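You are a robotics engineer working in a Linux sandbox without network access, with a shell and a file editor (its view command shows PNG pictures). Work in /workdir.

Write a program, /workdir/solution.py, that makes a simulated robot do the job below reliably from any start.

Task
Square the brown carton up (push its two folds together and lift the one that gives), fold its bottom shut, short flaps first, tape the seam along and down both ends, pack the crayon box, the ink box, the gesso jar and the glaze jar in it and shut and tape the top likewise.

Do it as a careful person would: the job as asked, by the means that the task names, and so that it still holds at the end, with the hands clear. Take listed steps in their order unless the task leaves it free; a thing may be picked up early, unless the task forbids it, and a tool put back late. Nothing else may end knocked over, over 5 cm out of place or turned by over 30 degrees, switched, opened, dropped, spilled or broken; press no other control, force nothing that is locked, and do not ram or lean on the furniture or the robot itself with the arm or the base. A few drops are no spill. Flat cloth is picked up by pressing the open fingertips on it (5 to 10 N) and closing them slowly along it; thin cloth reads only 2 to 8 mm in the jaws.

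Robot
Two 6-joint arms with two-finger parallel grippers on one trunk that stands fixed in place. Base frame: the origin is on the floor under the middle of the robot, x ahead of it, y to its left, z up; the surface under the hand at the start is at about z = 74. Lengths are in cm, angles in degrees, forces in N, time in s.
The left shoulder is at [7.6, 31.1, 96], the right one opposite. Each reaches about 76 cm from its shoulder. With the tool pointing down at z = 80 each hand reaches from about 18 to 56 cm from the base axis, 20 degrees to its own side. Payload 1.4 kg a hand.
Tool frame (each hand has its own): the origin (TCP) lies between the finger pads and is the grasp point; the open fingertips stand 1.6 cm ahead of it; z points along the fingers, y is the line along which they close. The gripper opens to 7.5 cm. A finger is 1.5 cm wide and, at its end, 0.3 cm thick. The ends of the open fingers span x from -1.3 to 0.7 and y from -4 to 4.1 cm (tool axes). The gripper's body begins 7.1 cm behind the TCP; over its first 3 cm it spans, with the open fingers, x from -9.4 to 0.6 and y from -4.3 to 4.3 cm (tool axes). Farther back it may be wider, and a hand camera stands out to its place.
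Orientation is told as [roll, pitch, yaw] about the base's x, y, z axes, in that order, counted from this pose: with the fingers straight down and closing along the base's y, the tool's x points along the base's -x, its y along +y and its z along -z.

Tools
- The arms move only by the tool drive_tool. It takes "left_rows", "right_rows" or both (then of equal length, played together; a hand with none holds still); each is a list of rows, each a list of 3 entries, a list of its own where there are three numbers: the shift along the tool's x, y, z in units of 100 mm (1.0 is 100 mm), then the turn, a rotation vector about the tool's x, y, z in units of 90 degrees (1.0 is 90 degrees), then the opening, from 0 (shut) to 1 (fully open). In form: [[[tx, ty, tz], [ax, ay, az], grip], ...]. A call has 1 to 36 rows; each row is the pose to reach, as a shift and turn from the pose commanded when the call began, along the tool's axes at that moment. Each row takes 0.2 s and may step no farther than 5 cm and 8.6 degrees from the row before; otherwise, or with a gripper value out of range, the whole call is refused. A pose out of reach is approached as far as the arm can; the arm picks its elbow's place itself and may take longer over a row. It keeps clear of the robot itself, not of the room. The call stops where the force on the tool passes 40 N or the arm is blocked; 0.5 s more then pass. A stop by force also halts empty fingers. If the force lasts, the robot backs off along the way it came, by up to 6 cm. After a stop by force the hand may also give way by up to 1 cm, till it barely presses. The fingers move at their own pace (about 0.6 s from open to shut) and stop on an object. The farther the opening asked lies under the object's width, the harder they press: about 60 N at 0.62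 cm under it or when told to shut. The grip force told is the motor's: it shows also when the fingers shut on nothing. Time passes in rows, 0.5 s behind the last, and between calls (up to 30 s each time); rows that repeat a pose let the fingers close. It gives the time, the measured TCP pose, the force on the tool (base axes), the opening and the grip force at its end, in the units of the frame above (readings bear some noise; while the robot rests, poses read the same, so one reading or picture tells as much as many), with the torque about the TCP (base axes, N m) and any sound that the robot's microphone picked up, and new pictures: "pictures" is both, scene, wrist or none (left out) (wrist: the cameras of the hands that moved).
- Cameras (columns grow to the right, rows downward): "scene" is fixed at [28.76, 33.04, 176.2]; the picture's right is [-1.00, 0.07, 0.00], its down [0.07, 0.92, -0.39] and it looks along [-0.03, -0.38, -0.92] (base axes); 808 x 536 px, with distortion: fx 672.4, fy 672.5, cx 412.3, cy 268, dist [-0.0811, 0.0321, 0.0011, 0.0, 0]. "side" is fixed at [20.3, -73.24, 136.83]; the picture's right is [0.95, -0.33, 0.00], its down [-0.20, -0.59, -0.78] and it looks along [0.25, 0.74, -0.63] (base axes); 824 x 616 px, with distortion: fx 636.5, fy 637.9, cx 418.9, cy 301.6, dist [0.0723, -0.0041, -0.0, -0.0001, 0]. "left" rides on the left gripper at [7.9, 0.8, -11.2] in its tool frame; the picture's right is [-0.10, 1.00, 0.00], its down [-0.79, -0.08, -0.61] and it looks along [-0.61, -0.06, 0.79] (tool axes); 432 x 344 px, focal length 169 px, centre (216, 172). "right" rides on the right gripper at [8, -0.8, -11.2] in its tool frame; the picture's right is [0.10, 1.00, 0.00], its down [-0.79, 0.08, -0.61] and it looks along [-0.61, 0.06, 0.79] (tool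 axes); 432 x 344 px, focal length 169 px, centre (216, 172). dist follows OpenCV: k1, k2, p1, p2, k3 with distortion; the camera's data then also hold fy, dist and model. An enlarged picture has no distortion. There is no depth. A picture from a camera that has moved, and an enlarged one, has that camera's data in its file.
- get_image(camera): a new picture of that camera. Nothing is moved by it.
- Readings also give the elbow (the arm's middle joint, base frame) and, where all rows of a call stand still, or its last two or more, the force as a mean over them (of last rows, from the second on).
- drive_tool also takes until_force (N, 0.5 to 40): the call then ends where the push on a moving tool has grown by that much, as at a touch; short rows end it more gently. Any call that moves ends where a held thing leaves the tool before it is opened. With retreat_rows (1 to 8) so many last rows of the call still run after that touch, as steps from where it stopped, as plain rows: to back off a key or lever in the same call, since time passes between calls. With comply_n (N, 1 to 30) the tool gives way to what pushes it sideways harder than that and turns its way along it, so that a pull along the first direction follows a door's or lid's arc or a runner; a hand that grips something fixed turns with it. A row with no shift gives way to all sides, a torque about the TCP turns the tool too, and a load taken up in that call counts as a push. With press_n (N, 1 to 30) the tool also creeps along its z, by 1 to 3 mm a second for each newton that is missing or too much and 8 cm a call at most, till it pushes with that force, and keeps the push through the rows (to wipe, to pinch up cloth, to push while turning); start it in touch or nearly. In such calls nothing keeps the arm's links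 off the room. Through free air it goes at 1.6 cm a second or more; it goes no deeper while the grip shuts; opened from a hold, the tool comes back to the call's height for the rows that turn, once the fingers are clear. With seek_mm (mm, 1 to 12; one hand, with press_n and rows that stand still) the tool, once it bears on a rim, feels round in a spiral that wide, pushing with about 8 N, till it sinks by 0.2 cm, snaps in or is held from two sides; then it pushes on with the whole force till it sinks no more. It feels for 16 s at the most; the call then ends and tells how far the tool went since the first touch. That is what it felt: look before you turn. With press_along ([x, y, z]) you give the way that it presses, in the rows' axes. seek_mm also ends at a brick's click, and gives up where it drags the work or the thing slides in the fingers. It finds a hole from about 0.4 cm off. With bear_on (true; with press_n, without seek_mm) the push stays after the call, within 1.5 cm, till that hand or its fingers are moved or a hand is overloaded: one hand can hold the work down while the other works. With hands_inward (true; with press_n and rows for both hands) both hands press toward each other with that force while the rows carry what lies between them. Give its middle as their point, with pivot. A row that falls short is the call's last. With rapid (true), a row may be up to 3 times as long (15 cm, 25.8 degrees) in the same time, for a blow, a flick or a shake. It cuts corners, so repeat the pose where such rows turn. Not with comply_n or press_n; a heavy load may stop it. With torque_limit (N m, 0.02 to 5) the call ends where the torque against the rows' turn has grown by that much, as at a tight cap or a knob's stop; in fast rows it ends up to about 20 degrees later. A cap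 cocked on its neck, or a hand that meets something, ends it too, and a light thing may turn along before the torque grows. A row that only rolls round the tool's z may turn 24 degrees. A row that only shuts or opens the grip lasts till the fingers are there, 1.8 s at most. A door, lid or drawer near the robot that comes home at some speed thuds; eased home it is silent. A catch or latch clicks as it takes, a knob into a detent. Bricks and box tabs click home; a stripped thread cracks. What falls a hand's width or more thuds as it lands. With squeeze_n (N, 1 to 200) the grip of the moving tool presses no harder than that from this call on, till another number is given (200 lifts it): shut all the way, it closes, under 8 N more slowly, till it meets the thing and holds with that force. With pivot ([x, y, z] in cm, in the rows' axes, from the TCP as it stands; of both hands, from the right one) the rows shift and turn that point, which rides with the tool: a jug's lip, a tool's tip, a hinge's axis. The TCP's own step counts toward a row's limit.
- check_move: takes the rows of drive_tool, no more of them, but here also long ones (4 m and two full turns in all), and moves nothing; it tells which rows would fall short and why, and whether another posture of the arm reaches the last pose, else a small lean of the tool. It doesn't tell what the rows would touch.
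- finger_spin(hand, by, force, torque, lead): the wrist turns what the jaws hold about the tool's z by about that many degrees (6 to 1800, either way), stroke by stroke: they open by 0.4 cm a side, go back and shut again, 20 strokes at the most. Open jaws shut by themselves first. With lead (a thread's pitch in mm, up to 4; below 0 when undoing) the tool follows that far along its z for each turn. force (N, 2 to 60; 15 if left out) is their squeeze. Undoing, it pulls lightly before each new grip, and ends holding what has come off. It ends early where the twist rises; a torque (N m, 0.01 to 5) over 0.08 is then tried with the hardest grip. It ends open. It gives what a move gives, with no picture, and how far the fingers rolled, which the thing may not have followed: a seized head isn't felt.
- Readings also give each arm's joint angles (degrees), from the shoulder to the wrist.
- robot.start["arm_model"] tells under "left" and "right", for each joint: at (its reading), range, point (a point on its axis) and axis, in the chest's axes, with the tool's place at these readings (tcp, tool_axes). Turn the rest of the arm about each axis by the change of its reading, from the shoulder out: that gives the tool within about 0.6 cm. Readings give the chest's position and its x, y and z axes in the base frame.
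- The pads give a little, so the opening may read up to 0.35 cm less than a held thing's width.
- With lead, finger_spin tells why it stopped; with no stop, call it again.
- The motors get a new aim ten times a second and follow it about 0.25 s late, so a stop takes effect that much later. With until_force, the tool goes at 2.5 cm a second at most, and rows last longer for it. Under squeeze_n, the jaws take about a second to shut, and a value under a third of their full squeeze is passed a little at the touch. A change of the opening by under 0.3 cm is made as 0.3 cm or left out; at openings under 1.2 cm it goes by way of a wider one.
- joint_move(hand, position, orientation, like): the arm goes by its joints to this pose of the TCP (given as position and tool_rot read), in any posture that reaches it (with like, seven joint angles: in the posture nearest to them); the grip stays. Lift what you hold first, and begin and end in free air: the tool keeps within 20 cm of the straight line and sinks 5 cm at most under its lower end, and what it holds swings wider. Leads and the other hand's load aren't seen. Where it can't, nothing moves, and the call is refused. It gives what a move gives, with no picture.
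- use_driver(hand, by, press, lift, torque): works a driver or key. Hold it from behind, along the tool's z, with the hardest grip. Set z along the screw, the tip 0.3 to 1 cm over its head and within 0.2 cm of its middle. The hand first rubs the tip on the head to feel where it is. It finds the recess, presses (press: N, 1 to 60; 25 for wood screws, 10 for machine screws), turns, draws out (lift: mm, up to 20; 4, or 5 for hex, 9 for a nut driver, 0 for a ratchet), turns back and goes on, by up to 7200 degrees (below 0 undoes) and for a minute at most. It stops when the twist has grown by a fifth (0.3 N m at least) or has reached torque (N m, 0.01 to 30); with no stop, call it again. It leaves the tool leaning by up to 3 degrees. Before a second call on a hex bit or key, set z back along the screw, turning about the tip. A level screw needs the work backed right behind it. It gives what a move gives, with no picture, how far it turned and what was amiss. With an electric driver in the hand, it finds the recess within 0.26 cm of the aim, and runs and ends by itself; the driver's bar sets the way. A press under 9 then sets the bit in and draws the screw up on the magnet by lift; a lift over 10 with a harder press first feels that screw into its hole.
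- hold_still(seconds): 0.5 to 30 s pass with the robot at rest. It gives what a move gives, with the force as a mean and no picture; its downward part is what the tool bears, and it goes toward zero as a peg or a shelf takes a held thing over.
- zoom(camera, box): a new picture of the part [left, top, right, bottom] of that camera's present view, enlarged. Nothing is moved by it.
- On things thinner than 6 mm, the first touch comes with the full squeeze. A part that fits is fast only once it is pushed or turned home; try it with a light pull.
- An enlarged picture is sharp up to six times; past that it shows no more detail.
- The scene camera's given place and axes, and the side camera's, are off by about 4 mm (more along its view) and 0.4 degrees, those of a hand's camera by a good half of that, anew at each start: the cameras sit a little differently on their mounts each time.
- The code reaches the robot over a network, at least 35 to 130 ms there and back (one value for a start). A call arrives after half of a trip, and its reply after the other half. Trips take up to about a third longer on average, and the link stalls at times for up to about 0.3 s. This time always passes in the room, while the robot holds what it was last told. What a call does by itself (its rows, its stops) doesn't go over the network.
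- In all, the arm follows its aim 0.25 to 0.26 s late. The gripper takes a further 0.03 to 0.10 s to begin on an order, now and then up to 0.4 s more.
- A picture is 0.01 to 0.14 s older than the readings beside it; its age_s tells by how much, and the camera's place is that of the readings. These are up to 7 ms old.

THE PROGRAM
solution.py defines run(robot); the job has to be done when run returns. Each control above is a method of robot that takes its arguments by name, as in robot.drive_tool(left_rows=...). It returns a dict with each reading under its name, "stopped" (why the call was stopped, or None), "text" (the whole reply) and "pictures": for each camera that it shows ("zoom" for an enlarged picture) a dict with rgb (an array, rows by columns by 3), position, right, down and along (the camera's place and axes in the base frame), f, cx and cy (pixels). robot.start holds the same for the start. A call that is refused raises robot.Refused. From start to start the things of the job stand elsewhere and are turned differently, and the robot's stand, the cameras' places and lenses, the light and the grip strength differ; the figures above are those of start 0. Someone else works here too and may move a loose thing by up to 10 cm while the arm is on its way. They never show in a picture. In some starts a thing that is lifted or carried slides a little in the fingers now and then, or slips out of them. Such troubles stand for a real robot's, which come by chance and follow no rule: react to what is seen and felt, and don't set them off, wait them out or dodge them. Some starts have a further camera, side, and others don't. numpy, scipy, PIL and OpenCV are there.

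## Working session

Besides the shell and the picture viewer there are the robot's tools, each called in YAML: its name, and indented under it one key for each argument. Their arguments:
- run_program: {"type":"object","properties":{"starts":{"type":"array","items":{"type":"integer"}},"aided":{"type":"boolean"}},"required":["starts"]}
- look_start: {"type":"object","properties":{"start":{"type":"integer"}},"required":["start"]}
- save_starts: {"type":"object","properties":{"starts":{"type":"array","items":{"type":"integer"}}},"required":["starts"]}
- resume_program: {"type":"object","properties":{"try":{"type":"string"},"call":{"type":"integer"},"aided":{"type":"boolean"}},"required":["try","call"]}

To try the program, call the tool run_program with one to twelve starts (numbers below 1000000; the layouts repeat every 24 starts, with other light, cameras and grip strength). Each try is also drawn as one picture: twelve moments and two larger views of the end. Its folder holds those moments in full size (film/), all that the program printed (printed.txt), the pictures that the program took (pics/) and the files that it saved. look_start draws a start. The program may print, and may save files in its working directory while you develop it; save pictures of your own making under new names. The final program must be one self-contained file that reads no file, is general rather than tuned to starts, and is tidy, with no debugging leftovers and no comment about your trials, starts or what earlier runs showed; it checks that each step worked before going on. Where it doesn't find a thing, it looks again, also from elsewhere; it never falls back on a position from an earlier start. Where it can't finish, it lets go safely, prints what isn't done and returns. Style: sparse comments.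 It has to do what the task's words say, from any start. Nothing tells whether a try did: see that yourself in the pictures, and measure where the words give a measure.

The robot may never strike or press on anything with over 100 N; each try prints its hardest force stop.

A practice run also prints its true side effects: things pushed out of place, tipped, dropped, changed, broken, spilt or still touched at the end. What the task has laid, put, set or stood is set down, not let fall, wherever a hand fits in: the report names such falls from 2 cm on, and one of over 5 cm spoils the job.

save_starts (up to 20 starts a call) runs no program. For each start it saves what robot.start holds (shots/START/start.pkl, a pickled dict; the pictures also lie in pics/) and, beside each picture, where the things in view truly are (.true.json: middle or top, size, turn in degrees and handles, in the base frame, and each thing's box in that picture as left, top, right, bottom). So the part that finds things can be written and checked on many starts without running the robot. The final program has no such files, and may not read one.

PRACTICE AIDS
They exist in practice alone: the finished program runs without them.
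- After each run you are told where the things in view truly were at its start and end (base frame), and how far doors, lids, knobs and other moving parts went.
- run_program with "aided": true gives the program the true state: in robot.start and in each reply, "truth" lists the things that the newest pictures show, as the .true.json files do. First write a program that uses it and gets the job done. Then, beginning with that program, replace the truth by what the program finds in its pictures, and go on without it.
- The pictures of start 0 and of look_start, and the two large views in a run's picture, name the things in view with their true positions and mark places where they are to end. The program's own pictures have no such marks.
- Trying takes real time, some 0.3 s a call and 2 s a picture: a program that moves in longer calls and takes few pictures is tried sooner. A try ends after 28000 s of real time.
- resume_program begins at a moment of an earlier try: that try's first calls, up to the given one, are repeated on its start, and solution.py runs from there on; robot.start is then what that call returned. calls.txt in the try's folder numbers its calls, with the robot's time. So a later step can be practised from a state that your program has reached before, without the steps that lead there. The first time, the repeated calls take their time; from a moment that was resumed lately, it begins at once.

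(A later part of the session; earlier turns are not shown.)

```bash
cd /workdir; cat src/i_tape.py src/j_pack.py src/k_job.py
```

```text
# ---------------------------------------------------------------- taping

# The hand on the gun's handle: the grip to turn it on the table, and the grip to work with.
TURNING = tool(HANDLE + [3.5, 0, -0.5], pitch=20)
WORKING = pose(HANDLE + [3.5, 0, -0.7], axes([sin(25), 0, -cos(25)], EX))
# Where the roller's middle runs, from the middle of the seam, and how hard it has to press for the tape to stick.
END, TOP, LOW, PRESS = LENGTH / 2 + BOARD + ROLLER_RADIUS, BOARD + ROLLER_RADIUS, -7.0, 5.0
HEEL = TIP + 0.6 * EX


class Taper(Handler):
    gun_home = None

    def gun_way(self, goal):
        """The gun is drawn back before it turns, and turned before it is pushed home."""
        A, B = self.gun.frame() @ TURNING, self.gun.frame(goal) @ TURNING
        late = 2.0 if B[0, 3] < A[0, 3] else 0.5
        return [pose(blend(A, B, s)[:3, 3], blend(A, B, s ** late)[:3, :3]) for s in np.linspace(0, 1, 7)]

    def slide_gun(self, pick_goal):
        """Turns the gun on the table, for the wrist cannot take the working grip the way it lies."""
        rig, gun = self.rig, self.gun
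        self.grasp('right', gun, lambda: TURNING)
        if self.gun_home is None:
            self.gun_home = gun.x.copy()
        goal = pick_goal()
        way = self.gun_way(goal)
        rig.glide(*[{'right': moved(T, 0.2 * EZ)} for T in way], {'right': way[-1]}, cm=1, deg=4)
        gun.x = goal.copy()
        self.let_go('right', self.opening(gun))
        rig.glide({'right': moved(way[-1], 3 * EZ)}, {'right': backed(way[-1])}, cm=1.5)

    def gun_dock(self):
        gun, others = self.gun, [self.board()] + [thing.shape() for thing in self.loose]
        others.append(Block(self.carton.frame(), [-10, -13, -20], [10, 13, 20]))
        pivot = at(gun.frame(self.gun_home), TURNING[:3, 3])

        def dock(dx, dy, yaw):
            return np.array([*(pivot + [dx, dy, 0] - rot(EZ, yaw) @ TURNING[:3, 3])[:2], yaw, self.table])

        def room(x):
            swept = np.vstack([carried(T @ inv(TURNING), gun.balls) for T in self.gun_way(x)[2:]])
            return min(*(self.grip_room('right', gun, grip, others, x) for grip in (TURNING, WORKING)),
                       at(gun.frame(x), HANDLE)[0] - self.front - 2, *(block.gap(swept) - 0.5 for block in others))

        docks = [dock(dx, dy, yaw) for dx in (-4, -7, -10, -13, -16, 0) for dy in (0, 3, -3) for yaw in (42, 48, 55, 62)]
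        return choose(docks, room, 1.2, 'turn the tape gun')

    def take_gun(self):
        if self.gun_home is None or self.grip_room('right', self.gun, WORKING, self.neighbours(self.gun)) < 0:
            self.slide_gun(self.gun_dock)
        self.grasp('right', self.gun, lambda: WORKING)
        self.lift('right')

    def gauge_gun(self):
        """Measures how the gun sits in the hand, as the cameras see it."""
        T, (gun, grip) = self.rig.tcp('right'), self.held['right']
        place = lambda x: T @ nudge([0, 0, 0, 0, x[6], 0]) @ inv(grip) @ nudge(x[:6])
        build = lambda x: Shape([(solid, place(x)) for solid in gun.solids], self.carton.parts())
        views = self.look(place(np.zeros(7))[:3, 3], 20)
        x = refine(build, np.zeros(7), views, [1, 1, 1, 3, 3, 3, 4], (0.8, 0.4, 0.2, 0.1))
        note('gauge', x, np.array(build(x).quality(views)), len(views))
        if build(x).quality(views)[0] < FOUND:
            raise Trouble('the tape gun is not seen in the hand')
        self.hold('right', gun, inv(place(x)) @ T)

    def roller(self, rim, grip, y, z, lean, force=(0, 0)):
        """The right hand with the roller at y, z from the middle of the seam, the handle leaning the way of the tape."""
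        T = rim @ pose([0, y, z], rot(EX, -lean) @ axes(-EX, -EZ)) @ pose(-ROLLER) @ grip
        return self.push('right', T, rim[:3, 1:3] @ force, at(inv(grip), ROLLER))

    def astride(self, rim, z, force=0.0):
        """The open left hand on both long flaps."""
        return self.push('left', rim @ tool([0, 5 + 0.4 * max(z - 7, 0), z], -90, 55, point=HEEL), -force * EZ, HEEL)

    def aside(self, rim, z, force=0.0):
        """The shut left hand on the carton's far left corner, out of the gun's way."""
        return self.push('left', rim @ tool([6.5, 8, z], -140, 50, twist=-30, point=HEEL), -force * EZ, HEEL)

    def taping_spot(self, tilt):
        load, blocks = carried(inv(WORKING), self.gun.balls), self.neighbours(self.carton, self.gun)
        stations = [(-END - 5, LOW, 0), (-END, LOW, 0, (PRESS, 0)), (END + 1.6, TOP, 55), (END, LOW, 55, (-PRESS, 0)), (END + 10, LOW, 5)]

        def room(spot):
            rim, left = self.carton.frame(np.r_[spot, self.carton.x[3:]]) @ pose(HEIGHT / 2 * EZ), self.rig.arm['left']
            lefts = [self.aside(rim, 0), self.aside(rim, 3), self.aside(rim, 0, 22), self.astride(rim, 11), self.astride(rim, 0, 18),
                     self.flap_pinch(rim, FAR, tilt, 42), self.flap_pinch(rim, FAR, tilt, 42, 6)]
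            rights = [self.roller(rim, WORKING, *station) for station in stations]
            return min(self.merit('left', lefts, blocks), self.merit('right', rights, blocks, 0.3, left.balls(left.joints(lefts[0])), load))

        return choose(self.spots(WIDTH + 1, (41, -16), (45, 40, 35, 30)), room, 1, 'tape the carton')

    def tape(self):
        """Runs tape up the right end, along the seam and down the left end, while the left hand holds the carton down."""
        rig, carton = self.rig, self.carton
        roller = lambda *where: {'right': self.roller(carton.rim(), self.held['right'][1], *where)}
        astride = lambda *where: {'left': self.astride(carton.rim(), *where)}
        aside = lambda *where: {'left': self.aside(carton.rim(), *where)}
        roller_is = lambda: at(inv(carton.rim()) @ rig.tcp('right') @ inv(self.held['right'][1]), ROLLER)[1:]

        def bear_down(hand, force):
            rig.glide(hand(3), cm=1.5)
            rig.glide(hand(2, 3), hand(BOARD, force), cm=0.7, rest=1)
            note('hold', at(inv(carton.rim()) @ rig.tcp('left'), HEEL))
            if abs(at(inv(carton.rim()) @ rig.tcp('left'), HEEL)[2]) > 1:
                raise Trouble('the left hand does not bear on the flaps')

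        def set_roller(y, z, lean, force):
            rig.glide(roller(y, z, lean), roller(y, z, lean, force), cm=0.5, deg=2, rest=2)
            note('set', roller_is(), rig.heard)
            if norm(roller_is() - (y, z)) > 2.2:
                raise Trouble('the roller does not bear on the carton')
            return roller_is()

        def roll(*stations):
            rig.glide(*[roller(*station) for station in stations], cm=0.6, deg=2.5, rest=1)
            note('rolled', roller_is(), rig.heard)
            self.check_hold('right')
            if 'rip' not in rig.heard:
                raise Trouble('the tape does not stick')

        low = -5.4 if self.taped else LOW
        self.take_gun()
        rig.grip['left'] = 1.0
        self.hover(carton, lambda: {**astride(11), **roller(-END - 5, low, 0)})
        self.gauge_gun()
        rig.glide(astride(7), cm=1.5)
        bear_down(astride, 18)
        try:
            rig.glide(roller(-END - 1.5, low, 0), cm=1.5)
            y = probe(self, set_roller, roller, roller_is, low)
            roll((y, -0.7, 0, (PRESS, 0)))
            rig.glide(roller(y, 0, 0, (1.5, 0)), roller(y, TOP + 0.3, 0), roller(-LENGTH / 2 + 1, TOP + 0.6, 0), cm=0.6, deg=2)
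            z = set_roller(-LENGTH / 2 + 1, TOP, 0, (0, -PRESS))[1]
            roll((-3, z, 0, (0.5, -PRESS)))
            rig.glide(astride(BOARD), astride(3), cm=1.5)
            rig.grip['left'] = 0.0
            bear_down(aside, 22)
            roll((4, z, 30, (0.5, -PRESS)), (LENGTH / 2 - 1, z, 55, (0.5, -PRESS)))
            rig.glide(roller(LENGTH / 2, z, 55, (0.5, -1)), roller(END + 1.6, z, 55), roller(END + 1.6, -2, 55), cm=0.6, deg=2, rest=2)
            y = set_roller(END, -2, 55, (-PRESS, -0.5))[0]
            roll((y, -2, 55, (-PRESS, -0.5)), (y, low, 55, (-PRESS, -0.5)))
            for out in range(0, 13, 2):
                rig.glide(roller(END + out, low, max(55 - 5 * out, 0)), cm=0.7, deg=3)
                if 'snap' in rig.heard:
                    break
            note('cut', out, rig.heard)
            carton.x[5:] = 90
        finally:
            self.leave_carton(roller_is()[0])
        self.set_down('right')

    def seam_taped(self):
        """Whether the flaps lie flat, and no stretch of the seam or of its ends is seen to be bare."""
        carton = self.carton
        views = self.inspect()
        carton.scan(views, LONG, (90, 58, 50, 42, 34))
        if carton.x[5 + FAR] < 90:
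            carton.x[[5 + flap for flap in SHORT]] = 70
            return False
        carton.x[5:] = 90
        rim = carton.rim()
        self.watch('right', at(rim, -END * EY), carton.x[2] - 135, (45, 55, 35), 45)
        views = views + [self.rig.view('right', at(rim, -END * EY), 12)]
        stretches = [((0, y, BOARD), EZ) for y in np.linspace(-9.5, 9.5, 7)]
        stretches += [((0, end * (LENGTH / 2 + BOARD), z), end * EY) for end in (1, -1) for z in (-1.2, -3)]
        seen = []
        for p, normal in stretches:
            P, contrasts = at(rim, p + np.outer([-4.2, -1.1, 1.1, 4.2], EX))[None], []
            for view in views:
                if unit(view.eye - P[0, 1]) @ rim[:3, :3] @ normal > 0.25 and view.sample(view.unhidden(), P).min() > 0.9:
                    shades = np.log(view.sample(cv2.blur(view.rgb, (5, 5)), P)[0] + 5.0)
                    contrasts.append(min(norm(shades[1] - shades[0]), norm(shades[2] - shades[3])))
            seen.append(max(contrasts, default=np.inf))
        note('tape', np.array(seen))
        return min(seen) > 0.1

    def leave_carton(self, y):
        """Takes the gun off whichever face it is on, so far that the tape is cut, and lifts the left hand."""
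        rig, rim = self.rig, self.carton.rim()
        T = rig.tcp('right')
        away = moved(T, rim[:3, 1] * np.sign(y) * 2 * (abs(y) > LENGTH / 2))
        rig.glide({'right': T}, {'right': away}, cm=1)
        rig.glide({'left': rig.tcp('left')}, {'left': moved(rig.tcp('left'), 4 * EZ)}, cm=1.5)
        self.park('left')
        roller_z = at(inv(rim) @ T @ inv(self.held['right'][1]), ROLLER)[2]
        rig.glide({'right': moved(away, (4 - roller_z) * EZ)}, {'right': self.roller(rim, self.held['right'][1], 0, 10, 10)}, cm=2)


# ---------------------------------------------------------------- packing

# The middle of what the pads hold a low thing by.
PAD = np.array([-0.3, 0, 0.6])
# For each thing its end of the carton, its row and the pitches of the hand that suit. The hand is nearly as long
# as the opening, so its pitch decides how far from the end the fingers come down.
SLOTS = {'crayon box': (1, 2.8, (25, 35, 15, 42)), 'ink box': (1, -3.0, (25, 35, 15, 42)),
         'gesso jar': (-1, 3.0, (18, 24, 12)), 'glaze jar': (-1, -3.0, (35, 39, 30))}
ENTRY = HEIGHT + FLAP + 1.7


def from_middle(pitch):
    return 1.45 + 0.15 * pitch


def grip_on(thing, heading, pitch, ahead=0.0, roll=0.0, skew=0.0):
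    return level(ZERO, heading) @ tool([ahead, 0, max(1.85, thing.top - 1.1)], skew, pitch, roll, point=PAD)


def headings(thing):
    return (0, 180) if thing.spin else range(0, 360, 20)


class Packer(Taper):
    def slot(self, thing, pitch, up, row_share=1.0, back=0.0, x=None):
        """The right hand with the thing at a height over its place in the carton."""
        end, row, _ = SLOTS[thing.name]
        floor = Thing.frame(self.carton, x) @ pose(2 * BOARD * EZ)
        place = level([row * row_share, end * (from_middle(pitch) - back), up], 90 * end)
        return floor @ place @ grip_on(thing, 0, pitch, roll=-8 * end * np.sign(row) * row_share)

    def packing_spots(self):
        """Places where the right hand reaches into the carton and the left one its flaps, the best first."""
        def room(spot):
            x = np.r_[spot, self.table]
            rim = Thing.frame(self.carton, x) @ pose((HEIGHT + BOARD) * EZ)
            slots = [self.slot(thing, SLOTS[thing.name][2][0], *where, x=x) for thing in self.loose for where in ((0, 1), (ENTRY, 0))]
            return min(self.merit('right', slots, []), *(self.flap_tilt(rim, flap, [])[0] for flap in LONG))

        return sorted(self.spots(WIDTH + 1, (39, -21), (10, 15, 20)), key=lambda spot: max(1 - room(spot), 0))

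    def packing_grip(self, thing, blocks, x=None):
        """The room that the best grip to pack a thing with leaves, and that grip's heading and pitch."""
        ahead = lambda pitch: (from_middle(pitch) + thing.length / 2 + 0.7 - LENGTH / 2) * (thing.length > 6)
        options = [(heading, pitch, ahead(pitch)) for pitch in SLOTS[thing.name][2] for heading in headings(thing)]
        return best(options, lambda option: self.grip_room('right', thing, grip_on(thing, *option), blocks, x), 1.5)

    def bring_nearer(self, thing):
        """The left hand moves a thing to where the right one can take it."""
        blocks = self.neighbours(thing)
        reaches = [(0, 0, 0)] + bool(thing.spin) * list(product((0, -3), (0, 14, -14), (0, 25, -25)))
        options = [(heading, pitch, *reach) for reach in reaches for pitch in (20, 35, 5, 48) for heading in headings(thing)]
        pick = lambda: choose(options, lambda option: self.grip_room('left', thing, grip_on(thing, *option), blocks), 1, f'take the {thing.name}')
        self.grasp('left', thing, lambda: grip_on(thing, *pick()))
        # The jaws have turned the thing square to themselves.
        heading, pitch, ahead, roll, skew = pick()
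        grip = grip_on(thing, heading, pitch, ahead, roll)
        thing.x[2] += skew
        self.hold('left', thing, grip)
        self.lift('left')

        def room(x):
            free = min(block.gap(carried(thing.frame(x), thing.balls)) for block in blocks) - 1
            free = min(free, self.grip_room('left', thing, grip, blocks, x)) if free > 0 else free - 2
            return min(free, self.packing_grip(thing, blocks, x)[0]) if free > 0 else free - 2

        places = sorted(product(self.front + np.arange(2, 26, 3), np.arange(-6, 26, 3)), key=lambda p: norm(np.subtract(p, (40, 4))))
        turns = [yaw - heading for yaw in ((30, -120, 10, -100, 50, -140) if thing.spin else (-40, -80, 0))]
        self.set_down('left', choose([np.array([*p, turn, self.table]) for p in places for turn in turns], room, 1.2, f'move the {thing.name}'))

    def pack(self, thing):
        rig, carton = self.rig, self.carton
        plan = lambda: self.packing_grip(thing, self.neighbours(thing))
        self.see(thing)
        for _ in range(2):
            if plan()[0] < 0.6:
                self.bring_nearer(thing)

        def pick_grip():
            room, option = plan()
            if room < -0.3:
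                raise Trouble(f'the {thing.name} is out of reach')
            return grip_on(thing, *option)

        self.grasp('right', thing, pick_grip)
        pitch = plan()[1][1]
        slot = lambda *where: {'right': self.slot(thing, pitch, *where)}
        self.lift('right')
        self.hover(carton, lambda: slot(ENTRY, 0, 1.5))
        self.check_hold('right')
        way = [(ENTRY, 0, 1.5), (ENTRY - 2.5, 0, 1.5), (ENTRY - 4, 0), (ENTRY - 8, 0.2), (8, 0.4), (4.5, 1), (2, 1), (0.2, 1)]
        done = 1
        try:
            for done in range(2, len(way) + 1):
                rig.glide(slot(*way[done - 2]), slot(*way[done - 1]), cm=0.8, deg=3, rest=1)
                lag = rig.tcp('right')[2, 3] - rig.aim('right')[2, 3]
                note('down', way[done - 1], at(inv(rig.aim('right')) @ rig.tcp('right'), PAD) - PAD, lag, rig.width('right'))
                if lag > 1.3:
                    break
            if way[done - 1][0] + lag > 4.8:
                raise Trouble(f'the {thing.name} does not go into the carton')
            self.check_hold('right')
            self.let_go('right', (thing.width + 1.1) / SPAN)
        finally:
            rig.glide(*[slot(*where) for where in way[:done][::-1]], cm=1.3)
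        self.inside(thing)
        self.loose.remove(thing)


# ---------------------------------------------------------------- the job

class Job(Packer):
    def achieve(self, act, done, tries=3):
        """Repeats an action until a look shows that it has worked."""
        for _ in range(tries):
            try:
                act()
            except Trouble as trouble:
                print(f'Trying again: {trouble}.')
                self.recover()
            if done():
                return
        raise Trouble('it did not work in several tries')

    def square_up(self):
        def done():
            self.inspect(corner=True)
            return abs(self.carton.x[4] - 90) < 8
        self.achieve(self.square, done)

    def tip(self, spots=None):
        carton, before = self.carton, deepcopy(self.carton)
        depth = WIDTH + 1 if carton.lying else 2 * FLAP + HEIGHT

        def done():
            views = self.look_round(carton.shape().middle, 30)
            for guess in (carton, before):
                guess.x = guess.fit(views, 11, 21)[0]
            note('tip', carton.shape().explains(views), before.shape().explains(views))
            if before.shape().explains(views) > carton.shape().explains(views):
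                carton.x, carton.lying, carton.lower = before.x.copy(), before.lying, before.lower
            self.see(carton, 2, views)
            return carton.lying != before.lying
        self.achieve(lambda: self.turn(spots() if spots else self.spots(depth), True), done)

    def straighten(self):
        def done():
            self.inspect()
            return abs(self.carton.x[2]) < 12
        self.achieve(lambda: self.turn(self.spots(WIDTH + 1), False), done)

    def stand_up(self):
        self.tip(self.packing_spots)

    def short_flaps(self):
        def done():
            self.inspect(SHORT)
            return min(self.carton.x[5 + flap] for flap in SHORT) > 50
        self.achieve(self.fold_short_flaps, done)

    def near_flap(self):
        def done():
            self.inspect(LONG)
            return self.carton.x[5 + NEAR] > 30
        self.achieve(lambda: self.fold_long_flap(NEAR), done)

    def far_flap(self):
        def done():
            self.inspect(LONG)
            return self.carton.x[5 + FAR] > 30
        self.achieve(lambda: self.fold_long_flap(FAR, self.taping_spot), done)

    def seal(self):
        self.achieve(self.tape, self.seam_taped)
        self.taped = True

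    def pack_next(self):
        count = len(self.loose)
        self.achieve(lambda: self.pack(self.loose[0]), lambda: len(self.loose) < count, 5)

    def return_gun(self):
        def done():
            self.see(self.gun)
            shift, turn = apart(self.gun.frame(), self.gun.frame(self.gun_home))
            return shift < 2 and turn < 10
        self.achieve(lambda: self.slide_gun(lambda: self.gun_home), done)
        self.park(*SIGN)

    def give_up(self):
        for tidy in (self.recover, self.return_gun if self.gun_home is not None else lambda: self.park(*SIGN)):
            try:
                tidy()
            except Trouble as trouble:
                print(f'While letting go: {trouble}.')


STEPS = [('find the things', Job.survey), ('square the carton up', Job.square_up), ('turn its bottom up', Job.tip),
         ('fold the short bottom flaps', Job.short_flaps), ('fold the near bottom flap', Job.near_flap), ('fold the far bottom flap', Job.far_flap),
         ('tape the bottom', Job.seal), ('set the carton straight', Job.straighten), ('lay it on its side', Job.tip), ('stand it up', Job.stand_up),
         *[(f'pack the {name}', Job.pack_next) for name in SLOTS],
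         ('fold the short top flaps', Job.short_flaps), ('fold the near top flap', Job.near_flap), ('fold the far top flap', Job.far_flap),
         ('tape the top', Job.seal), ('put the tape gun back', Job.return_gun)]


def run(robot):
    job = Job(robot)
    for count, (_, step) in enumerate(STEPS):
        try:
            step(job)
        except Trouble as trouble:
            print(f'Giving up: {trouble}. Not done: {", ".join(what for what, _ in STEPS[count:])}.')
            return job.give_up()
    print('The carton is packed and taped.')
```

```bash
cd /workdir; cat dev/tail.py dev/dry.py dev/dryall.sh dev/mk2.py dev/key.sh dev/nt.sh tmp/s1.py; ls; ls runs 2>/dev/null | tail -30
```

```text
# ================= development harness =================
import pickle, base64, zlib, time as _time, traceback
np.set_printoptions(suppress=True, precision=2, linewidth=200, legacy='1.25')


class Recorder:
    def __init__(self, robot, base):
        self.robot, self.count, self.Refused, self.start = robot, base, robot.Refused, robot.start
        self.truth, self.log, self.views, self.marks, self.notes = {}, [], [], {}, []
        self.time = 0
        self.take(robot.start, 'start', {})

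    def take(self, r, name, kw):
        for t in r.get('truth', []):
            self.truth[t['name'].replace('brown carton ', '')] = dict(t, call=self.count)
        self.time = r.get('time', self.time)
        self.log.append(dict({k: v for k, v in r.items() if k not in ('pictures', 'truth')}, call=self.count, name=name))

    def __getattr__(self, name):
        def call(**kw):
            r = getattr(self.robot, name)(**kw)
            self.count += 1
            self.take(r, name, kw)
            if r.get('stopped'):
                say('STOP', r['stopped'][:140])
            if 'thud' in str(r.get('heard', '')):
                say('THUD', name)
            return r
        return call


def keep(view, tag, extra=None):
    pic = {k: v for k, v in view.picture.items() if k != 'rgb'}
    REC.views.append(dict(pic=pic, png=cv2.imencode('.jpg', view.rgb, [1, 97])[1].tobytes(), T=view.T, robot=view.robot, tag=tag, call=REC.count, truth=dict(REC.truth), extra=extra))


def say(*a):
    REC.notes.append(' '.join(map(str, [f'#{REC.count} t{REC.time:.0f}', *[('%.2f' % x if isinstance(x, float) else x) for x in a]])))


def freeze(o, memo):
    if isinstance(o, Recorder): return ('$robot',)
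    if isinstance(o, View): return ('$view', {k: v for k, v in o.picture.items() if k != 'rgb'}, o.rgb.shape)
    if isinstance(o, (Bench, Rig, Arm, Thing)):
        if id(o) in memo: return ('$ref', memo[id(o)])
        memo[id(o)] = len(memo)
        return ('$obj', type(o).__name__, memo[id(o)], {k: freeze(v, memo) for k, v in o.__dict__.items() if k not in ('solids', 'play')})
    if isinstance(o, dict): return {k: freeze(v, memo) for k, v in o.items() if k not in ('pictures', 'truth')}
    if isinstance(o, list) or isinstance(o, tuple) and any(isinstance(v, Thing) for v in o): return [freeze(v, memo) for v in o]
    return o


def thaw(o, memo, fresh):
    if isinstance(o, tuple) and o and isinstance(o[0], str) and o[0][0] == '$':
        if o[0] == '$robot': return REC
        if o[0] == '$view': return View(dict(o[1], rgb=np.zeros(o[2], np.uint8)))
        if o[0] == '$ref': return memo[o[1]]
        cls = Job if o[1] == 'Job' else type(fresh[o[3]['name']]) if 'name' in o[3] else globals()[o[1]]
        obj = memo[o[2]] = cls.__new__(cls)
        if 'name' in o[3]: obj.__dict__.update(fresh[o[3]['name']].__dict__)
        obj.__dict__.update({k: thaw(v, memo, fresh) for k, v in o[3].items() if not ('name' in o[3] and k in ('steps',))})
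        return obj
    if isinstance(o, dict): return {k: thaw(v, memo, fresh) for k, v in o.items()}
    if isinstance(o, list): return [thaw(v, memo, fresh) for v in o]
    return o


def true_state(thing):
    T = REC.truth
    if thing.name == 'carton':
        out = []
        if 'left wall' in T and 'right wall' in T:
            a, b = (np.array(T[n]['centre']) for n in ('left wall', 'right wall'))
            out += ['true', (a + b) / 2, 'axis', np.array(T['left wall']['axis']), 'age', REC.count - min(T['left wall']['call'], T['right wall']['call'])]
        if 'left wall' in T: out += ['corner', T['left wall']['now']]
        if 'brown carton' in T: out += ['yaw', T['brown carton']['yaw'], 'tilt', T['brown carton']['tilt']]
        out += [{n.replace(' flap', ''): int(t['now']) for n, t in T.items() if 'flap' in n and abs(t['now']) > 3}]
        return out
    t = T.get({'tape gun': 'red tape gun'}.get(thing.name, thing.name))
    if not t: return []
    if thing.name == 'tape gun': return ['handle', at(thing.frame(), HANDLE)[:2], 'true', np.array(t['handles'][0]), t['yaw'], t.get('tilt')]
    return ['true', np.array(t['centre']), t['yaw'], t.get('tilt')]


def instrument():
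    fit, see, view, inspect = Thing.fit, Bench.see, Rig.view, Bench.inspect

    def fit2(self, *a, **k):
        x, q = fit(self, *a, **k); self.last_quality = q
        if q < FOUND: say('  poor fit', self.name, x, q)
        return x, q

    def see2(self, thing, *a, **k):
        views = see(self, thing, *a, **k)
        say('  see', thing.name, thing.x, 'q', float(thing.last_quality), len(views), *true_state(thing))
        REC.marks.setdefault('seen', []).append((REC.count, thing.name, thing.x.copy(), getattr(thing, 'lying', None), np.array(getattr(thing, 'lower', 0)), [v.call for v in views if hasattr(v, 'call')]))
        return views

    def view2(self, camera, *a, **k):
        v = view(self, camera, *a, **k); v.call = REC.count
        if REC.keeping: keep(v, camera)
        return v
    Thing.fit, Bench.see, Rig.view = fit2, see2, view2
    globals()['note'] = lambda *a: say('   .', *[{k: np.round(v, 2) for k, v in x.items()} if isinstance(x, dict) else x for x in a])
    globals()['print'] = lambda *a: say('PRINT', *a)


def run(robot):
    global REC
    import builtins
    REC = Recorder(robot, BASE)
    instrument()
    if STATE:
        fresh = [Carton(), tape_gun(), Leaflet(), *[w[0] for w in goods()]]
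        job = thaw(pickle.loads(zlib.decompress(base64.b64decode(STATE))), {}, {t.name: t for t in fresh})
        job.__dict__.setdefault('held', {}); job.rig.__dict__.setdefault('aims', {}); job.rig.__dict__.setdefault('weight', dict.fromkeys(SIGN, (ZERO, ZERO)))
    else:
        job = Job(REC)
    t0 = _time.time()
    try:
        for k in range(FIRST, min(LAST + 1, len(STEPS))):
            REC.marks[k] = (REC.count, zlib.compress(pickle.dumps(freeze(job, {}))))
            REC.keeping = k > 0
            say('==', k, STEPS[k][0])
            STEPS[k][1](job)
            if k == 0: say('table', job.table, 'front', job.front, 'leaflet', job.leaflet.x, *[(t.name[:4], t.x[:3].round(1).tolist()) for t in [job.carton, job.gun] + job.loose])
        REC.marks[k + 1] = (REC.count, zlib.compress(pickle.dumps(freeze(job, {}))))
        if 'extra' in globals(): extra(job)
        builtins.print('ok', REC.count, int(REC.time), int(_time.time() - t0))
    except Exception as e:
        say(traceback.format_exc()[-900:]); builtins.print('FAILED', k, repr(e))
    finally:
        pickle.dump(dict(log=REC.log, views=REC.views, marks=REC.marks), open('log.pkl', 'wb'))
        open('notes.txt', 'w').write('\n'.join(REC.notes) + '\n')
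"""Kinematic dry run: dry.py LAST layouts..."""
exec(open('/workdir/dev/lib.py').read())
import traceback
START=pickle.load(open('/workdir/shots/0/start.pkl','rb')); LAY=pickle.load(open('/workdir/tmp/layouts.pkl','rb'))
class Fake:
    class Refused(Exception): pass
    start=START
    def __init__(self): self.rows=0; self.calls=0
choose0=choose
def dry_job(k):
    f=Fake(); j=Job(f); rig=j.rig; j.worst={}; j.stage=0; j.trace=[]
    j.table,j.front=LAY[k]['table'],LAY[k]['front']
    for t in [j.carton,j.gun,j.leaflet]+j.loose: t.x=LAY[k]['x'][t.name].copy()
    rig.sent={s:rig.arm[s].to_readings(PARK[s]) for s in SIGN}; rig.free=dict(PARK); rig.aims=dict(PARK); rig.grip=dict.fromkeys(SIGN,0.0)
    rig.tcp=lambda s:rig.free[s]; rig.fake_width={}
    rig.width=lambda s:max(rig.grip[s]*SPAN,rig.fake_width.get(s,0.3))
    rig.wait=lambda s:None
    def note(key,v,info=''):
        key=(j.stage,key)
        if key not in j.worst or v<j.worst[key][0]: j.worst[key]=(v,info)
    def play(steps,**o):
        n=len(steps); f.rows+=n+3; f.calls+=1; rig.heard='rip'+'snap'*(sys._getframe(2).f_locals.get('out',0)>=6)
        who=[fr.name for fr in traceback.extract_stack()[-5:-1]]
        for i,step in enumerate(steps):
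            for s,T in step.items():
                rig.free[s]=rig.aims[s]=T; q=rig.arm[s].joints(T); note('margin '+s[0],rig.arm[s].margin(q),[q.round().tolist(),who[-3:]])
            if i%2==0 or i==n-1:
                B={s:rig.balls(s) for s in SIGN}; note('arms',ball_gap(B['left'],B['right']),who[-2:])
                for s in step:
                    note('leaflet',j.board().gap(B[s]),who[-3:]); note('trunk',min(b.gap(B[s][:-5]) for b in TRUNK)); U=rig.balls(s,False); note('table',(U[14:,2]-U[14:,3]).min()-j.table+0.3,who[-3:])
                    if not set(who[-3:-1])&{'grasp','let_go','slide_gun','settle','jaws','set_down','lift'}:
                        for t in j.loose+[j.gun]:
                            if t not in [h[0] for h in j.held.values()]: note(t.name[:4],j.shapes(t).gap(B[s]),who[-3:])
                    if who[-2]=='travel' or 'leave_carton' in who: note('carton',j.shapes(j.carton).gap(B[s][B[s][:,3]>1.05]),who[-4:])
        j.trace.append((j.stage,dict(rig.free),dict(rig.grip),j.carton.x.copy()))
    cache={}
    def shapes(t):
        key=(t.name,tuple(t.x),getattr(t,'lying',0))
        if key not in cache: cache[key]=t.shape()
        return cache[key]
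    j.shapes=shapes
    rig.play=play; j.see=lambda *a,**k:[]; j.look=lambda *a,**k:[]
    j.inspect=lambda *a,**k:j.look_round(j.carton.shape().middle,28)
    j.inside=lambda t:(j.park('left'),j.watch('right',np.r_[j.carton.x[:2],j.table],bearing(rig.arm['right'].base-np.r_[j.carton.x[:2],0]),(3,10)),note('peer',2-norm(rig.camera_pose('right')[:2,3]-j.carton.x[:2])/4)); j.seam_taped=lambda:(j.inspect(),j.watch('right',at(j.carton.rim(),-END*EY),j.carton.x[2]-135,(45,55,35),45),print(rig.lens['right'].at(rig.camera_pose('right')).pixels(at(j.carton.rim(),-END*EY)),unit(rig.camera_pose('right')[:3,3]-at(j.carton.rim(),-11*EY))@-j.carton.rim()[:3,1]),note('end',unit(rig.camera_pose('right')[:3,3]-at(j.carton.rim(),-11*EY))@-j.carton.rim()[:3,1]))
    j.fake=f; j.gauge_gun=lambda:None
    grasp=j.grasp
    def grasp2(side,thing,grip):
        rig.fake_width[side]=thing.width; j.grasps.append(side[0]+':'+thing.name[:3]); return grasp(side,thing,grip)
    unload=j.unload
    def unload2(side):
        unload(side); rig.fake_width[side]=0.3
    j.grasp,j.unload=grasp2,unload2; j.grasps=[]
    def choose2(options,merit,enough,what):
        o=choose0(options,merit,enough,what)
        if what!='look': note(what,merit(o),np.round(np.hstack(o),0).astype(int).tolist() if not isinstance(o,np.ndarray) or o.ndim==1 else '')
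        return o
    globals()['choose']=choose2
    # no softness here: the aim is the pose
    for s in SIGN: rig.arm[s].pushing=lambda T,*l:T
    j.achieve=lambda act,done,*k:(act(),j.inspect() if 'tip' in done.__qualname__ else done())
    return j
def report(j,limits={'margin l':6,'margin r':6,'arms':1.5,'table':0.3}):
    for (st,key),(v,info) in j.worst.items():
        if v<limits.get(key,0.3): print('    stage',st,key,'%.1f'%v,info)
if __name__=='__main__':
    last=int(sys.argv[1])
    for k in map(int,sys.argv[2:] or LAY):
        j=dry_job(k); t0=time.time()
        if os.path.exists('/workdir/dev/dry_patch.py'): exec(open('/workdir/dev/dry_patch.py').read())
        try:
            spots=[]
            for j.stage in range(1,min(last+1,len(STEPS))):
                STEPS[j.stage][1](j)
                if j.stage in (2,5,9,16): spots.append(j.carton.x[:3].round().astype(int).tolist())
        except Trouble as e: print('  TROUBLE',j.stage,e)
        print(k,'calls',j.fake.calls,'time %.0f'%(j.fake.rows*0.2),'cpu %.0f'%(time.time()-t0),str(spots).replace(' ',''),*[g for g in j.grasps if g[0]=='l']); report(j)
#!/bin/bash
# dryall.sh LAST layouts...
L=$1; shift; ks=${@:-$(seq 0 23)}
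export OMP_NUM_THREADS=1 OPENBLAS_NUM_THREADS=1
echo $ks | tr ' ' '\n' | xargs -P 2 -I{} sh -c "python3 /workdir/dev/dry.py $L {} > /workdir/tmp/dry_{}.txt 2>&1"
for k in $ks; do cat /workdir/tmp/dry_$k.txt; done | sed "s/'//g; s/<lambda>, //; s/, glide\]/]/; s/\.0,/,/g; s/    stage/   /"
"""mk2.py LAST [RUN FIRST] [extra.py]"""
import sys,glob,pickle,base64
a=[x for x in sys.argv[1:] if not x.endswith('.py')]; ex=[x for x in sys.argv[1:] if x.endswith('.py')]
src=''.join(open(f).read() for f in sorted(glob.glob('/workdir/src/*.py')))+open('/workdir/dev/tail.py').read()+''.join('\n\n'+open(f).read() for f in ex)
last=int(a[0]); first=base=0; state=''
if len(a)>1:
    run=glob.glob(f'/workdir/runs/{a[1]}*')[0]; first=int(a[2])
    base,blob=pickle.load(open(run+'/log.pkl','rb'))['marks'][first]; state=base64.b64encode(blob).decode()
    print('resume',run.split('/')[-1],'call',base)
open('/workdir/solution.py','w').write(src+f'\nFIRST, LAST, BASE, STATE = {first}, {last}, {base}, {state!r}\n')
compile(open('/workdir/solution.py').read(),'solution.py','exec')
#!/bin/bash
# key.sh RUN pattern
for f in /workdir/runs/$1*/notes.txt; do echo "== $(echo $f | sed 's#.*_start##; s#/.*##')"; grep -E "${2:-PRINT|STOP|THUD}" $f | sed 's/axis \[[^]]*\] //; s/  */ /g; s/ t[0-9]* / /; s/ bottom/B/g; s/ top/T/g; s/'"'"'//g; s/PRINT Trying again: /!/; s/; the commanded.*//' | cut -c1-${W:-150}; done
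#!/bin/bash
# nt.sh RUN [tail]
for f in /workdir/runs/$1*/notes.txt; do echo "== $f" | sed 's#/workdir/runs/##'; grep -v 'poor fit\|\. touch \|\. settled\|t0 == 0' $f | sed 's/axis \[[^]]*\] //; s/  */ /g; s/ bottom/B/g; s/ top/T/g; s/see carton/c/; s/ tilt [0-9]*//; s/ age 0//; s/\. / /g; s/'"'"'//g' | cut -c1-${W:-200} | tail -${2:-100}; done
import sys; a=sys.argv[1:]; sys.argv=['x']
exec(open('/workdir/dev/dry.py').read().split("if __name__")[0])
k=int(a[0]); top=int(a[1]); j=dry_job(k); c=j.carton; c.lying=False; c.x[4]=90; c.x[5:]=[42,70,42,70]; c.lower=np.full(4,90.*top)
if top: j.loose=[]
rig=j.rig; load=carried(inv(WORKING),j.gun.balls)
def parts(side,T,grip,load=None):
    arm=rig.arm[side]; q=arm.joints(T); B=arm.balls(q,grip,load)
    d={'J%d'%np.minimum(q-arm.LOW,arm.HIGH-q).argmin():arm.margin(q)/3-1,'leaf':j.board().gap(B),'trunk':min(b.gap(B[:-5]) for b in TRUNK)-1}
    d.update({t.name[:3]:t.shape().gap(B) for t in j.loose})
    n=min(d,key=d.get); return d[n],n,B
stations=[(-END - 5, LOW, 0), (-END, LOW, 0), (END + 1.6, TOP, 55), (END, LOW, 55), (END + 8, LOW, 15)]
for yaw in map(int,a[2].split(',')):
  for x in map(int,a[3].split(',')):
    for y in map(int,a[4].split(',')):
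        c.x[:3]=x,y,yaw; rim=c.rim(); out=[]
        L=[parts('left',T,g) for T,g in ((j.astride(rim,11),1),(j.astride(rim,0),1),(j.aside(rim,3),0),(j.aside(rim,0),0))]
        R=[parts('right',j.roller(rim,WORKING,*s),0.3,load) for s in stations]
        g=min(ball_gap(L[3][2],parts('right',j.roller(rim,WORKING,*s),0.3,load)[2]) for s in [(-3,TOP,0),(4,TOP,30),(10,TOP,55),(END+1.6,-2,55),(END,LOW,55)])
        g2=ball_gap(L[1][2],parts('right',j.roller(rim,WORKING,-3,TOP,0),0.3,load)[2])
        print(yaw,x,y,'|',*['%.1f%s'%(v,n) if v<2 else '-' for v,n,_ in L],'|',*['%.1f%s'%(v,n) if v<2 else '-' for v,n,_ in R],'| arms %.1f %.1f'%(g2,g),'leafc %.1f'%j.board().gap(np.c_[c.shape().edges,np.zeros(len(c.shape().edges))]))
__pycache__
dev
pics
runs
shots
solution.py
src
start0
tmp
044_start56
045_start56
046_start56
047_start24
047_start25
047_start26
047_start28
048_start28
049_start24
050_start27
050_start29
050_start32
051_start27
052_start27
053_start27
054_start27
055_start27
055_start29
056_start36
056_start37
056_start38
056_start39
056_start40
056_start41
056_start43
056_start44
056_start45
056_start46
056_start47
056_start66
```

```bash
cd /workdir; for s in 39 40 41 43 36 38 46; do echo "=== $s"; awk '/== 14/,/== 17/' runs/056_start$s/notes.txt | grep -v 'poor fit' | sed 's/axis \[[^]]*\] //; s/  */ /g; s/ bottom/B/g; s/ top/T/g; s/see carton/c/; s/ age 0//; s/\. / /g; s/'"'"'//g; s/corner [0-9.]*//; s/{[^{]*B: -\?[0-9]*, \([a-z]*T\)/{\1/' | cut -c1-190 | head -14; done
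```

```text
=== 39
#384 t876 == 14 fold the shortT flaps
#389 t885 c [ 44.15 -17.15 12.9 73.7 90 0 0 0 0 ] q 0.49 3 true [ 44.2 -17.2 79.2]  yaw -77.00 tilt 90 {frontB: 90, leftB: 89, backB: 90, rightB: 89}
#389 t885  stances (22, 17, -0.5) (22, 17, -0.5)
#397 t910 c [ 44.1 -17.15 12.75 73.7 89.8 0 70 0 70 ] q 0.50 3 true [ 44.2 -17.2 79.2]  yaw -77.00 tilt 90 {leftT: 69, rightT: 69}
#397 t910 == 15 fold the nearT flap
#402 t920 c [ 44.15 -17.2 12.3 73.7 90.2 0 70 0 70 ] q 0.44 3 true [ 44.2 -17.2 79.2]  yaw -77.00 tilt 90 {leftT: 69, rightT: 69}
#402 t920  tilt 10 None
#418 t959 c [ 44.75 -17.05 12.3 73.7 89.8 -2 70 42 70 ] q 0.43 3 true [ 44.9 -17.15 79.2 ]  yaw -78.00 tilt 90 {leftT: 86, backT: 41, rightT: 86}
#418 t959 == 16 fold the farT flap
#422 t966 c [ 44.85 -17.15 11.1 73.7 89.6 -2 70 42 70 ] q 0.38 3 true [ 44.9 -17.15 79.2 ] age 4  yaw -78.00 tilt 90 {leftT: 86, backT: 41, rightT: 86}
#422 t966  tilt 35 [ 41 -16 35.]
#435 t998 c [ 41.2 -14.95 41.6 73.7 90 30 70 42 70 ] q 0.44 3 true [ 41.45 -14.95 79.3 ]  yaw -48.00 tilt 90 {leftT: 86, frontT: 28, backT: 41, rightT: 86}
#439 t1006 c [ 41.2 -14.95 41.6 73.7 90 30 70 42 70 ] q 0.45 3 true [ 41.45 -14.95 79.3 ] age 4  yaw -48.00 tilt 90 {leftT: 86, frontT: 28, backT: 41, rightT: 86}
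#439 t1006  tilt 42 [ 41 -16 35.]
=== 40
#412 t945 == 14 fold the shortT flaps
#417 t954 c [ 43.65 -17 14.7 73.6 89.4 0 0 0 0 ] q 0.42 3 true [ 44.3 -16.6 79.2]  yaw -75.00 tilt 90 {backB: 90, rightB: 89, frontB: 90, leftB: 89}
#417 t954  stances (22, 17, -0.5) (22, 17, -0.5)
#425 t979 c [ 43.55 -16.8 15 73.6 88.6 0 70 0 74 ] q 0.40 3 true [ 44.3 -16.6 79.2]  yaw -75.00 tilt 90 {rightT: 70, leftT: 69}
#425 t979 == 15 fold the nearT flap
#430 t990 c [ 43.5 -16.9 14.85 73.6 90 0 70 0 74 ] q 0.41 3 true [ 44.3 -16.6 79.2]  yaw -75.00 tilt 90 {rightT: 70, leftT: 69}
#430 t990  tilt 10 None
#446 t1028 c [ 44.25 -16.65 15.15 73.6 89.8 -2 70 42 74 ] q 0.40 3 true [ 45.15 -16.5 79.2 ]  yaw -75.00 tilt 90 {backT: 40, rightT: 86, leftT: 86}
#446 t1028 == 16 fold the farT flap
#450 t1035 c [ 44.3 -16.65 13.95 73.6 88.8 -2 70 42 74 ] q 0.40 3 true [ 45.15 -16.5 79.2 ]  yaw -75.00 tilt 90 {backT: 40, rightT: 86, leftT: 86}
#450 t1035  tilt 35 [ 41 -16 45.]
#463 t1068 c [ 41.3 -16.15 46.8 73.6 89.4 30 70 42 74 ] q 0.38 3 true [ 42.1 -15.9 79.3]  yaw -43.00 tilt 90 {backT: 41, rightT: 86, frontT: 29, leftT: 86}
#467 t1075 c [ 41.1 -16.15 47.4 73.6 88.6 30 70 42 74 ] q 0.34 3 true [ 42.1 -15.9 79.3] age 4  yaw -43.00 tilt 90 {backT: 41, rightT: 86, frontT: 29, leftT: 86}
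#467 t1075  tilt 42 [ 41 -16 45.]
=== 41
#412 t910 == 14 fold the shortT flaps
#417 t920 c [ 42.3 -18.3 13.5 73.85 90.2 0 0 0 0 ] q 0.49 3 true [ 43.15 -18.3 79.2 ]  yaw -77.00 tilt 90 {frontB: 90, leftB: 89, backB: 90, rightB: 89}
#417 t920  stances (22, 17, -0.5) (22, 17, -0.5)
#425 t945 c [ 42.3 -18.25 13.5 73.85 89.4 0 70 0 70 ] q 0.45 3 true [ 43.15 -18.3 79.2 ]  yaw -77.00 tilt 90 {leftT: 68, rightT: 70}
#425 t945 == 15 fold the nearT flap
#430 t956 c [ 42.3 -18.35 13.5 73.85 90.2 0 70 0 70 ] q 0.42 3 true [ 43.15 -18.3 79.2 ]  yaw -77.00 tilt 90 {leftT: 68, rightT: 70}
#430 t956  tilt 10 None
#446 t993 c [ 42.75 -18 13.2 73.85 89.8 -2 70 42 70 ] q 0.40 3 true [ 43.7 -18 79.2]  yaw -77.00 tilt 90 {leftT: 86, backT: 41, rightT: 86}
#446 t993 == 16 fold the farT flap
#450 t1000 c [ 42.65 -18.05 12.15 73.85 88 -2 70 42 70 ] q 0.40 3 true [ 43.7 -18 79.2]  yaw -77.00 tilt 90 {leftT: 86, backT: 41, rightT: 86}
#450 t1000  tilt 42 [ 41 -16 45.]
#463 t1033 c [ 41.05 -16.5 46.05 73.85 89.2 26 70 42 70 ] q 0.40 3 true [ 42.05 -16.5 79.3 ]  yaw -44.00 tilt 90 {leftT: 86, frontT: 26, backT: 41, rightT: 86}
#467 t1040 c [ 41 -16.6 46.2 73.85 89.8 26 70 42 70 ] q 0.38 3 true [ 42.05 -16.5 79.3 ] age 4  yaw -44.00 tilt 90 {leftT: 86, frontT: 26, backT: 41, rightT: 86}
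#467 t1040  tilt 42 [ 41 -16 45.]
=== 43
#360 t831 == 14 fold the shortT flaps
#365 t841 c [ 41.1 -20.45 10 73.95 89.6 0 0 0 0 ] q 0.46 3 true [ 41.3 -20.85 79.2 ]  yaw -80.00 tilt 90 {leftB: 89, frontB: 90, backB: 90, rightB: 89}
#365 t841  stances (22, 17, -0.5) (22, 17, -0.5)
#373 t866 c [ 41.1 -20.3 10 73.95 89.6 0 70 0 70 ] q 0.48 3 true [ 41.3 -20.85 79.2 ]  yaw -80.00 tilt 90 {leftT: 67, rightT: 70, rightB: 89}
#373 t866 == 15 fold the nearT flap
#378 t876 c [ 41.1 -20.45 10 73.95 89.6 0 70 0 70 ] q 0.47 3 true [ 41.3 -20.85 79.2 ] age 2  yaw -80.00 tilt 90 {leftT: 67, rightT: 70, rightB: 89}
#378 t876  tilt 10 None
#394 t915 c [ 41.75 -20.2 10.6 73.95 89.2 -2 70 42 70 ] q 0.38 3 true [ 42 -20.75 79.3 ]  yaw -80.00 tilt 90 {leftT: 86, backT: 41, rightT: 86, rightB: 89}
#394 t915 == 16 fold the farT flap
#398 t924 c [ 41.75 -20.25 10.15 73.95 89.2 -2 70 42 70 ] q 0.39 3 true [ 42 -20.75 79.3 ]  yaw -80.00 tilt 90 {leftT: 86, backT: 41, rightT: 86, rightB: 89}
#398 t924  tilt 35 [ 41 -16 45.]
#411 t958 c [ 41.05 -16.7 45.75 73.95 89.6 26 70 42 70 ] q 0.39 3 true [ 41.45 -17.15 79.3 ]  yaw -44.00 tilt 90 {leftT: 86, frontT: 28, backT: 41, rightT: 86, rightB: 89}
#415 t964 c [ 41.1 -16.75 46.05 73.95 90.4 26 70 42 70 ] q 0.35 3 true [ 41.45 -17.15 79.3 ]  yaw -44.00 tilt 90 {leftT: 86, frontT: 28, backT: 41, rightT: 86, rightB: 89}
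#415 t964  tilt 42 [ 41 -16 45.]
=== 36
#387 t875 == 14 fold the shortT flaps
#392 t885 c [ 40.65 -21.7 8.95 74.25 90 0 0 0 0 ] q 0.49 3 true [ 41 -21.05 79.2 ]  yaw -81.00 tilt 90 {leftB: 89, frontB: 90, backB: 90, rightB: 89}
#392 t885  stances (22, 17, -0.5) (22, 17, -0.5)
#400 t911 c [ 40.55 -21.3 9.25 74.25 89.6 0 70 0 70 ] q 0.47 3 true [ 41 -21.05 79.2 ]  yaw -81.00 tilt 90 {rightT: 69}
#400 t911 == 15 fold the nearT flap
#405 t920 c [ 40.55 -21.5 9.25 74.25 90.4 0 70 0 70 ] q 0.42 3 true [ 41 -21.05 79.2 ] age 3  yaw -81.00 tilt 90 {rightT: 69}
#405 t920  tilt 10 None
#421 t959 c [ 41 -21.25 9.1 74.25 89.8 -2 70 42 70 ] q 0.45 3 true [ 41.4 -20.85 79.3 ]  yaw -81.00 tilt 90 {rightT: 86}
#421 t959 == 16 fold the farT flap
#425 t967 c [ 40.9 -21.3 7.6 74.25 88.6 -2 70 42 70 ] q 0.40 3 true [ 41.4 -20.85 79.3 ]  yaw -81.00 tilt 90 {rightT: 86}
#425 t967  tilt 35 [ 41 -16 40.]
#438 t1001 c [ 40.6 -17.2 39.25 74.25 89.4 42 70 42 70 ] q 0.42 3 true [ 41.05 -16.7 79.3 ]  yaw -50.00 tilt 90 {rightT: 86}
#438 t1001 == 17 tape theT
=== 38
#405 t918 == 14 fold the shortT flaps
#410 t927 c [ 44.8 -19.9 14.55 73.55 90.2 0 0 0 0 ] q 0.45 3 true [ 45.6 -20.05 79.2 ]  yaw -76.00 tilt 90 {frontB: 90, leftB: 89, backB: 90, rightB: 89}
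#410 t927  stances (22, 17, -0.5) (22, 17, -0.5)
#418 t952 c [ 44.9 -19.85 14.55 73.55 90.2 0 70 0 70 ] q 0.46 3 true [ 45.6 -20.05 79.2 ]  yaw -76.00 tilt 90 {leftT: 69, rightT: 70}
#418 t952 == 15 fold the nearT flap
#423 t962 c [ 44.8 -19.9 14.25 73.55 90 0 70 0 70 ] q 0.39 3 true [ 45.6 -20.05 79.2 ]  yaw -76.00 tilt 90 {leftT: 69, rightT: 70}
#423 t962  tilt 10 None
#439 t1000 c [ 45.35 -19.65 14.4 73.55 89.6 -2 70 42 70 ] q 0.41 3 true [ 46.2 -19.95 79.2 ]  yaw -76.00 tilt 90 {leftT: 86, backT: 41, rightT: 86}
#439 t1000 == 16 fold the farT flap
#443 t1008 c [ 45.35 -19.75 13.2 73.55 89.2 -2 70 42 70 ] q 0.41 3 true [ 46.2 -19.95 79.2 ]  yaw -76.00 tilt 90 {leftT: 86, backT: 41, rightT: 86}
#443 t1008  tilt 28 [ 45 -16 45.]
#456 t1041 c [ 45.25 -15.7 44.55 73.55 90 42 70 42 70 ] q 0.37 3 true [ 46.2 -15.8 79.2]  yaw -46.00 tilt 90 {leftT: 86, frontT: 43, backT: 40, rightT: 86}
#456 t1041 == 17 tape theT
=== 46
#428 t966 == 14 fold the shortT flaps
#433 t975 c [ 44.4 -20.25 14.85 73.95 90.2 0 0 0 0 ] q 0.44 3 true [ 45 -20.35 79.2 ]  yaw -76.00 tilt 90 {frontB: 90, leftB: 89, backB: 90, rightB: 89}
#433 t975  stances (22, 17, -0.5) (22, 17, -0.5)
#441 t1000 c [ 44.4 -20.15 14.7 73.95 89.8 0 74 0 74 ] q 0.40 3 true [ 45 -20.35 79.2 ]  yaw -76.00 tilt 90 {leftT: 68, rightT: 69}
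#441 t1000 == 15 fold the nearT flap
#446 t1011 c [ 44.4 -20.15 14.85 73.95 90.2 0 74 0 74 ] q 0.43 3 true [ 45 -20.35 79.2 ]  yaw -76.00 tilt 90 {leftT: 68, rightT: 69}
#446 t1011  tilt 10 None
#462 t1048 c [ 45 -20 15.3 73.95 89.8 -2 74 42 74 ] q 0.41 3 true [ 45.6 -20.2 79.3]  yaw -75.00 tilt 90 {leftT: 86, backT: 41, rightT: 86}
#462 t1048 == 16 fold the farT flap
#466 t1056 c [ 44.9 -20 15.15 73.95 88.6 -2 74 42 74 ] q 0.43 3 true [ 45.6 -20.2 79.3] age 4  yaw -75.00 tilt 90 {leftT: 86, backT: 41, rightT: 86}
#466 t1056  tilt 20 [ 41 -16 40.]
#479 t1091 c [ 41.3 -15.55 40.3 73.95 88.8 42 74 42 74 ] q 0.42 3 true [ 42.05 -15.8 79.3 ]  yaw -50.00 tilt 90 {leftT: 86, frontT: 42, backT: 41, rightT: 86}
#479 t1091 == 17 tape theT
```

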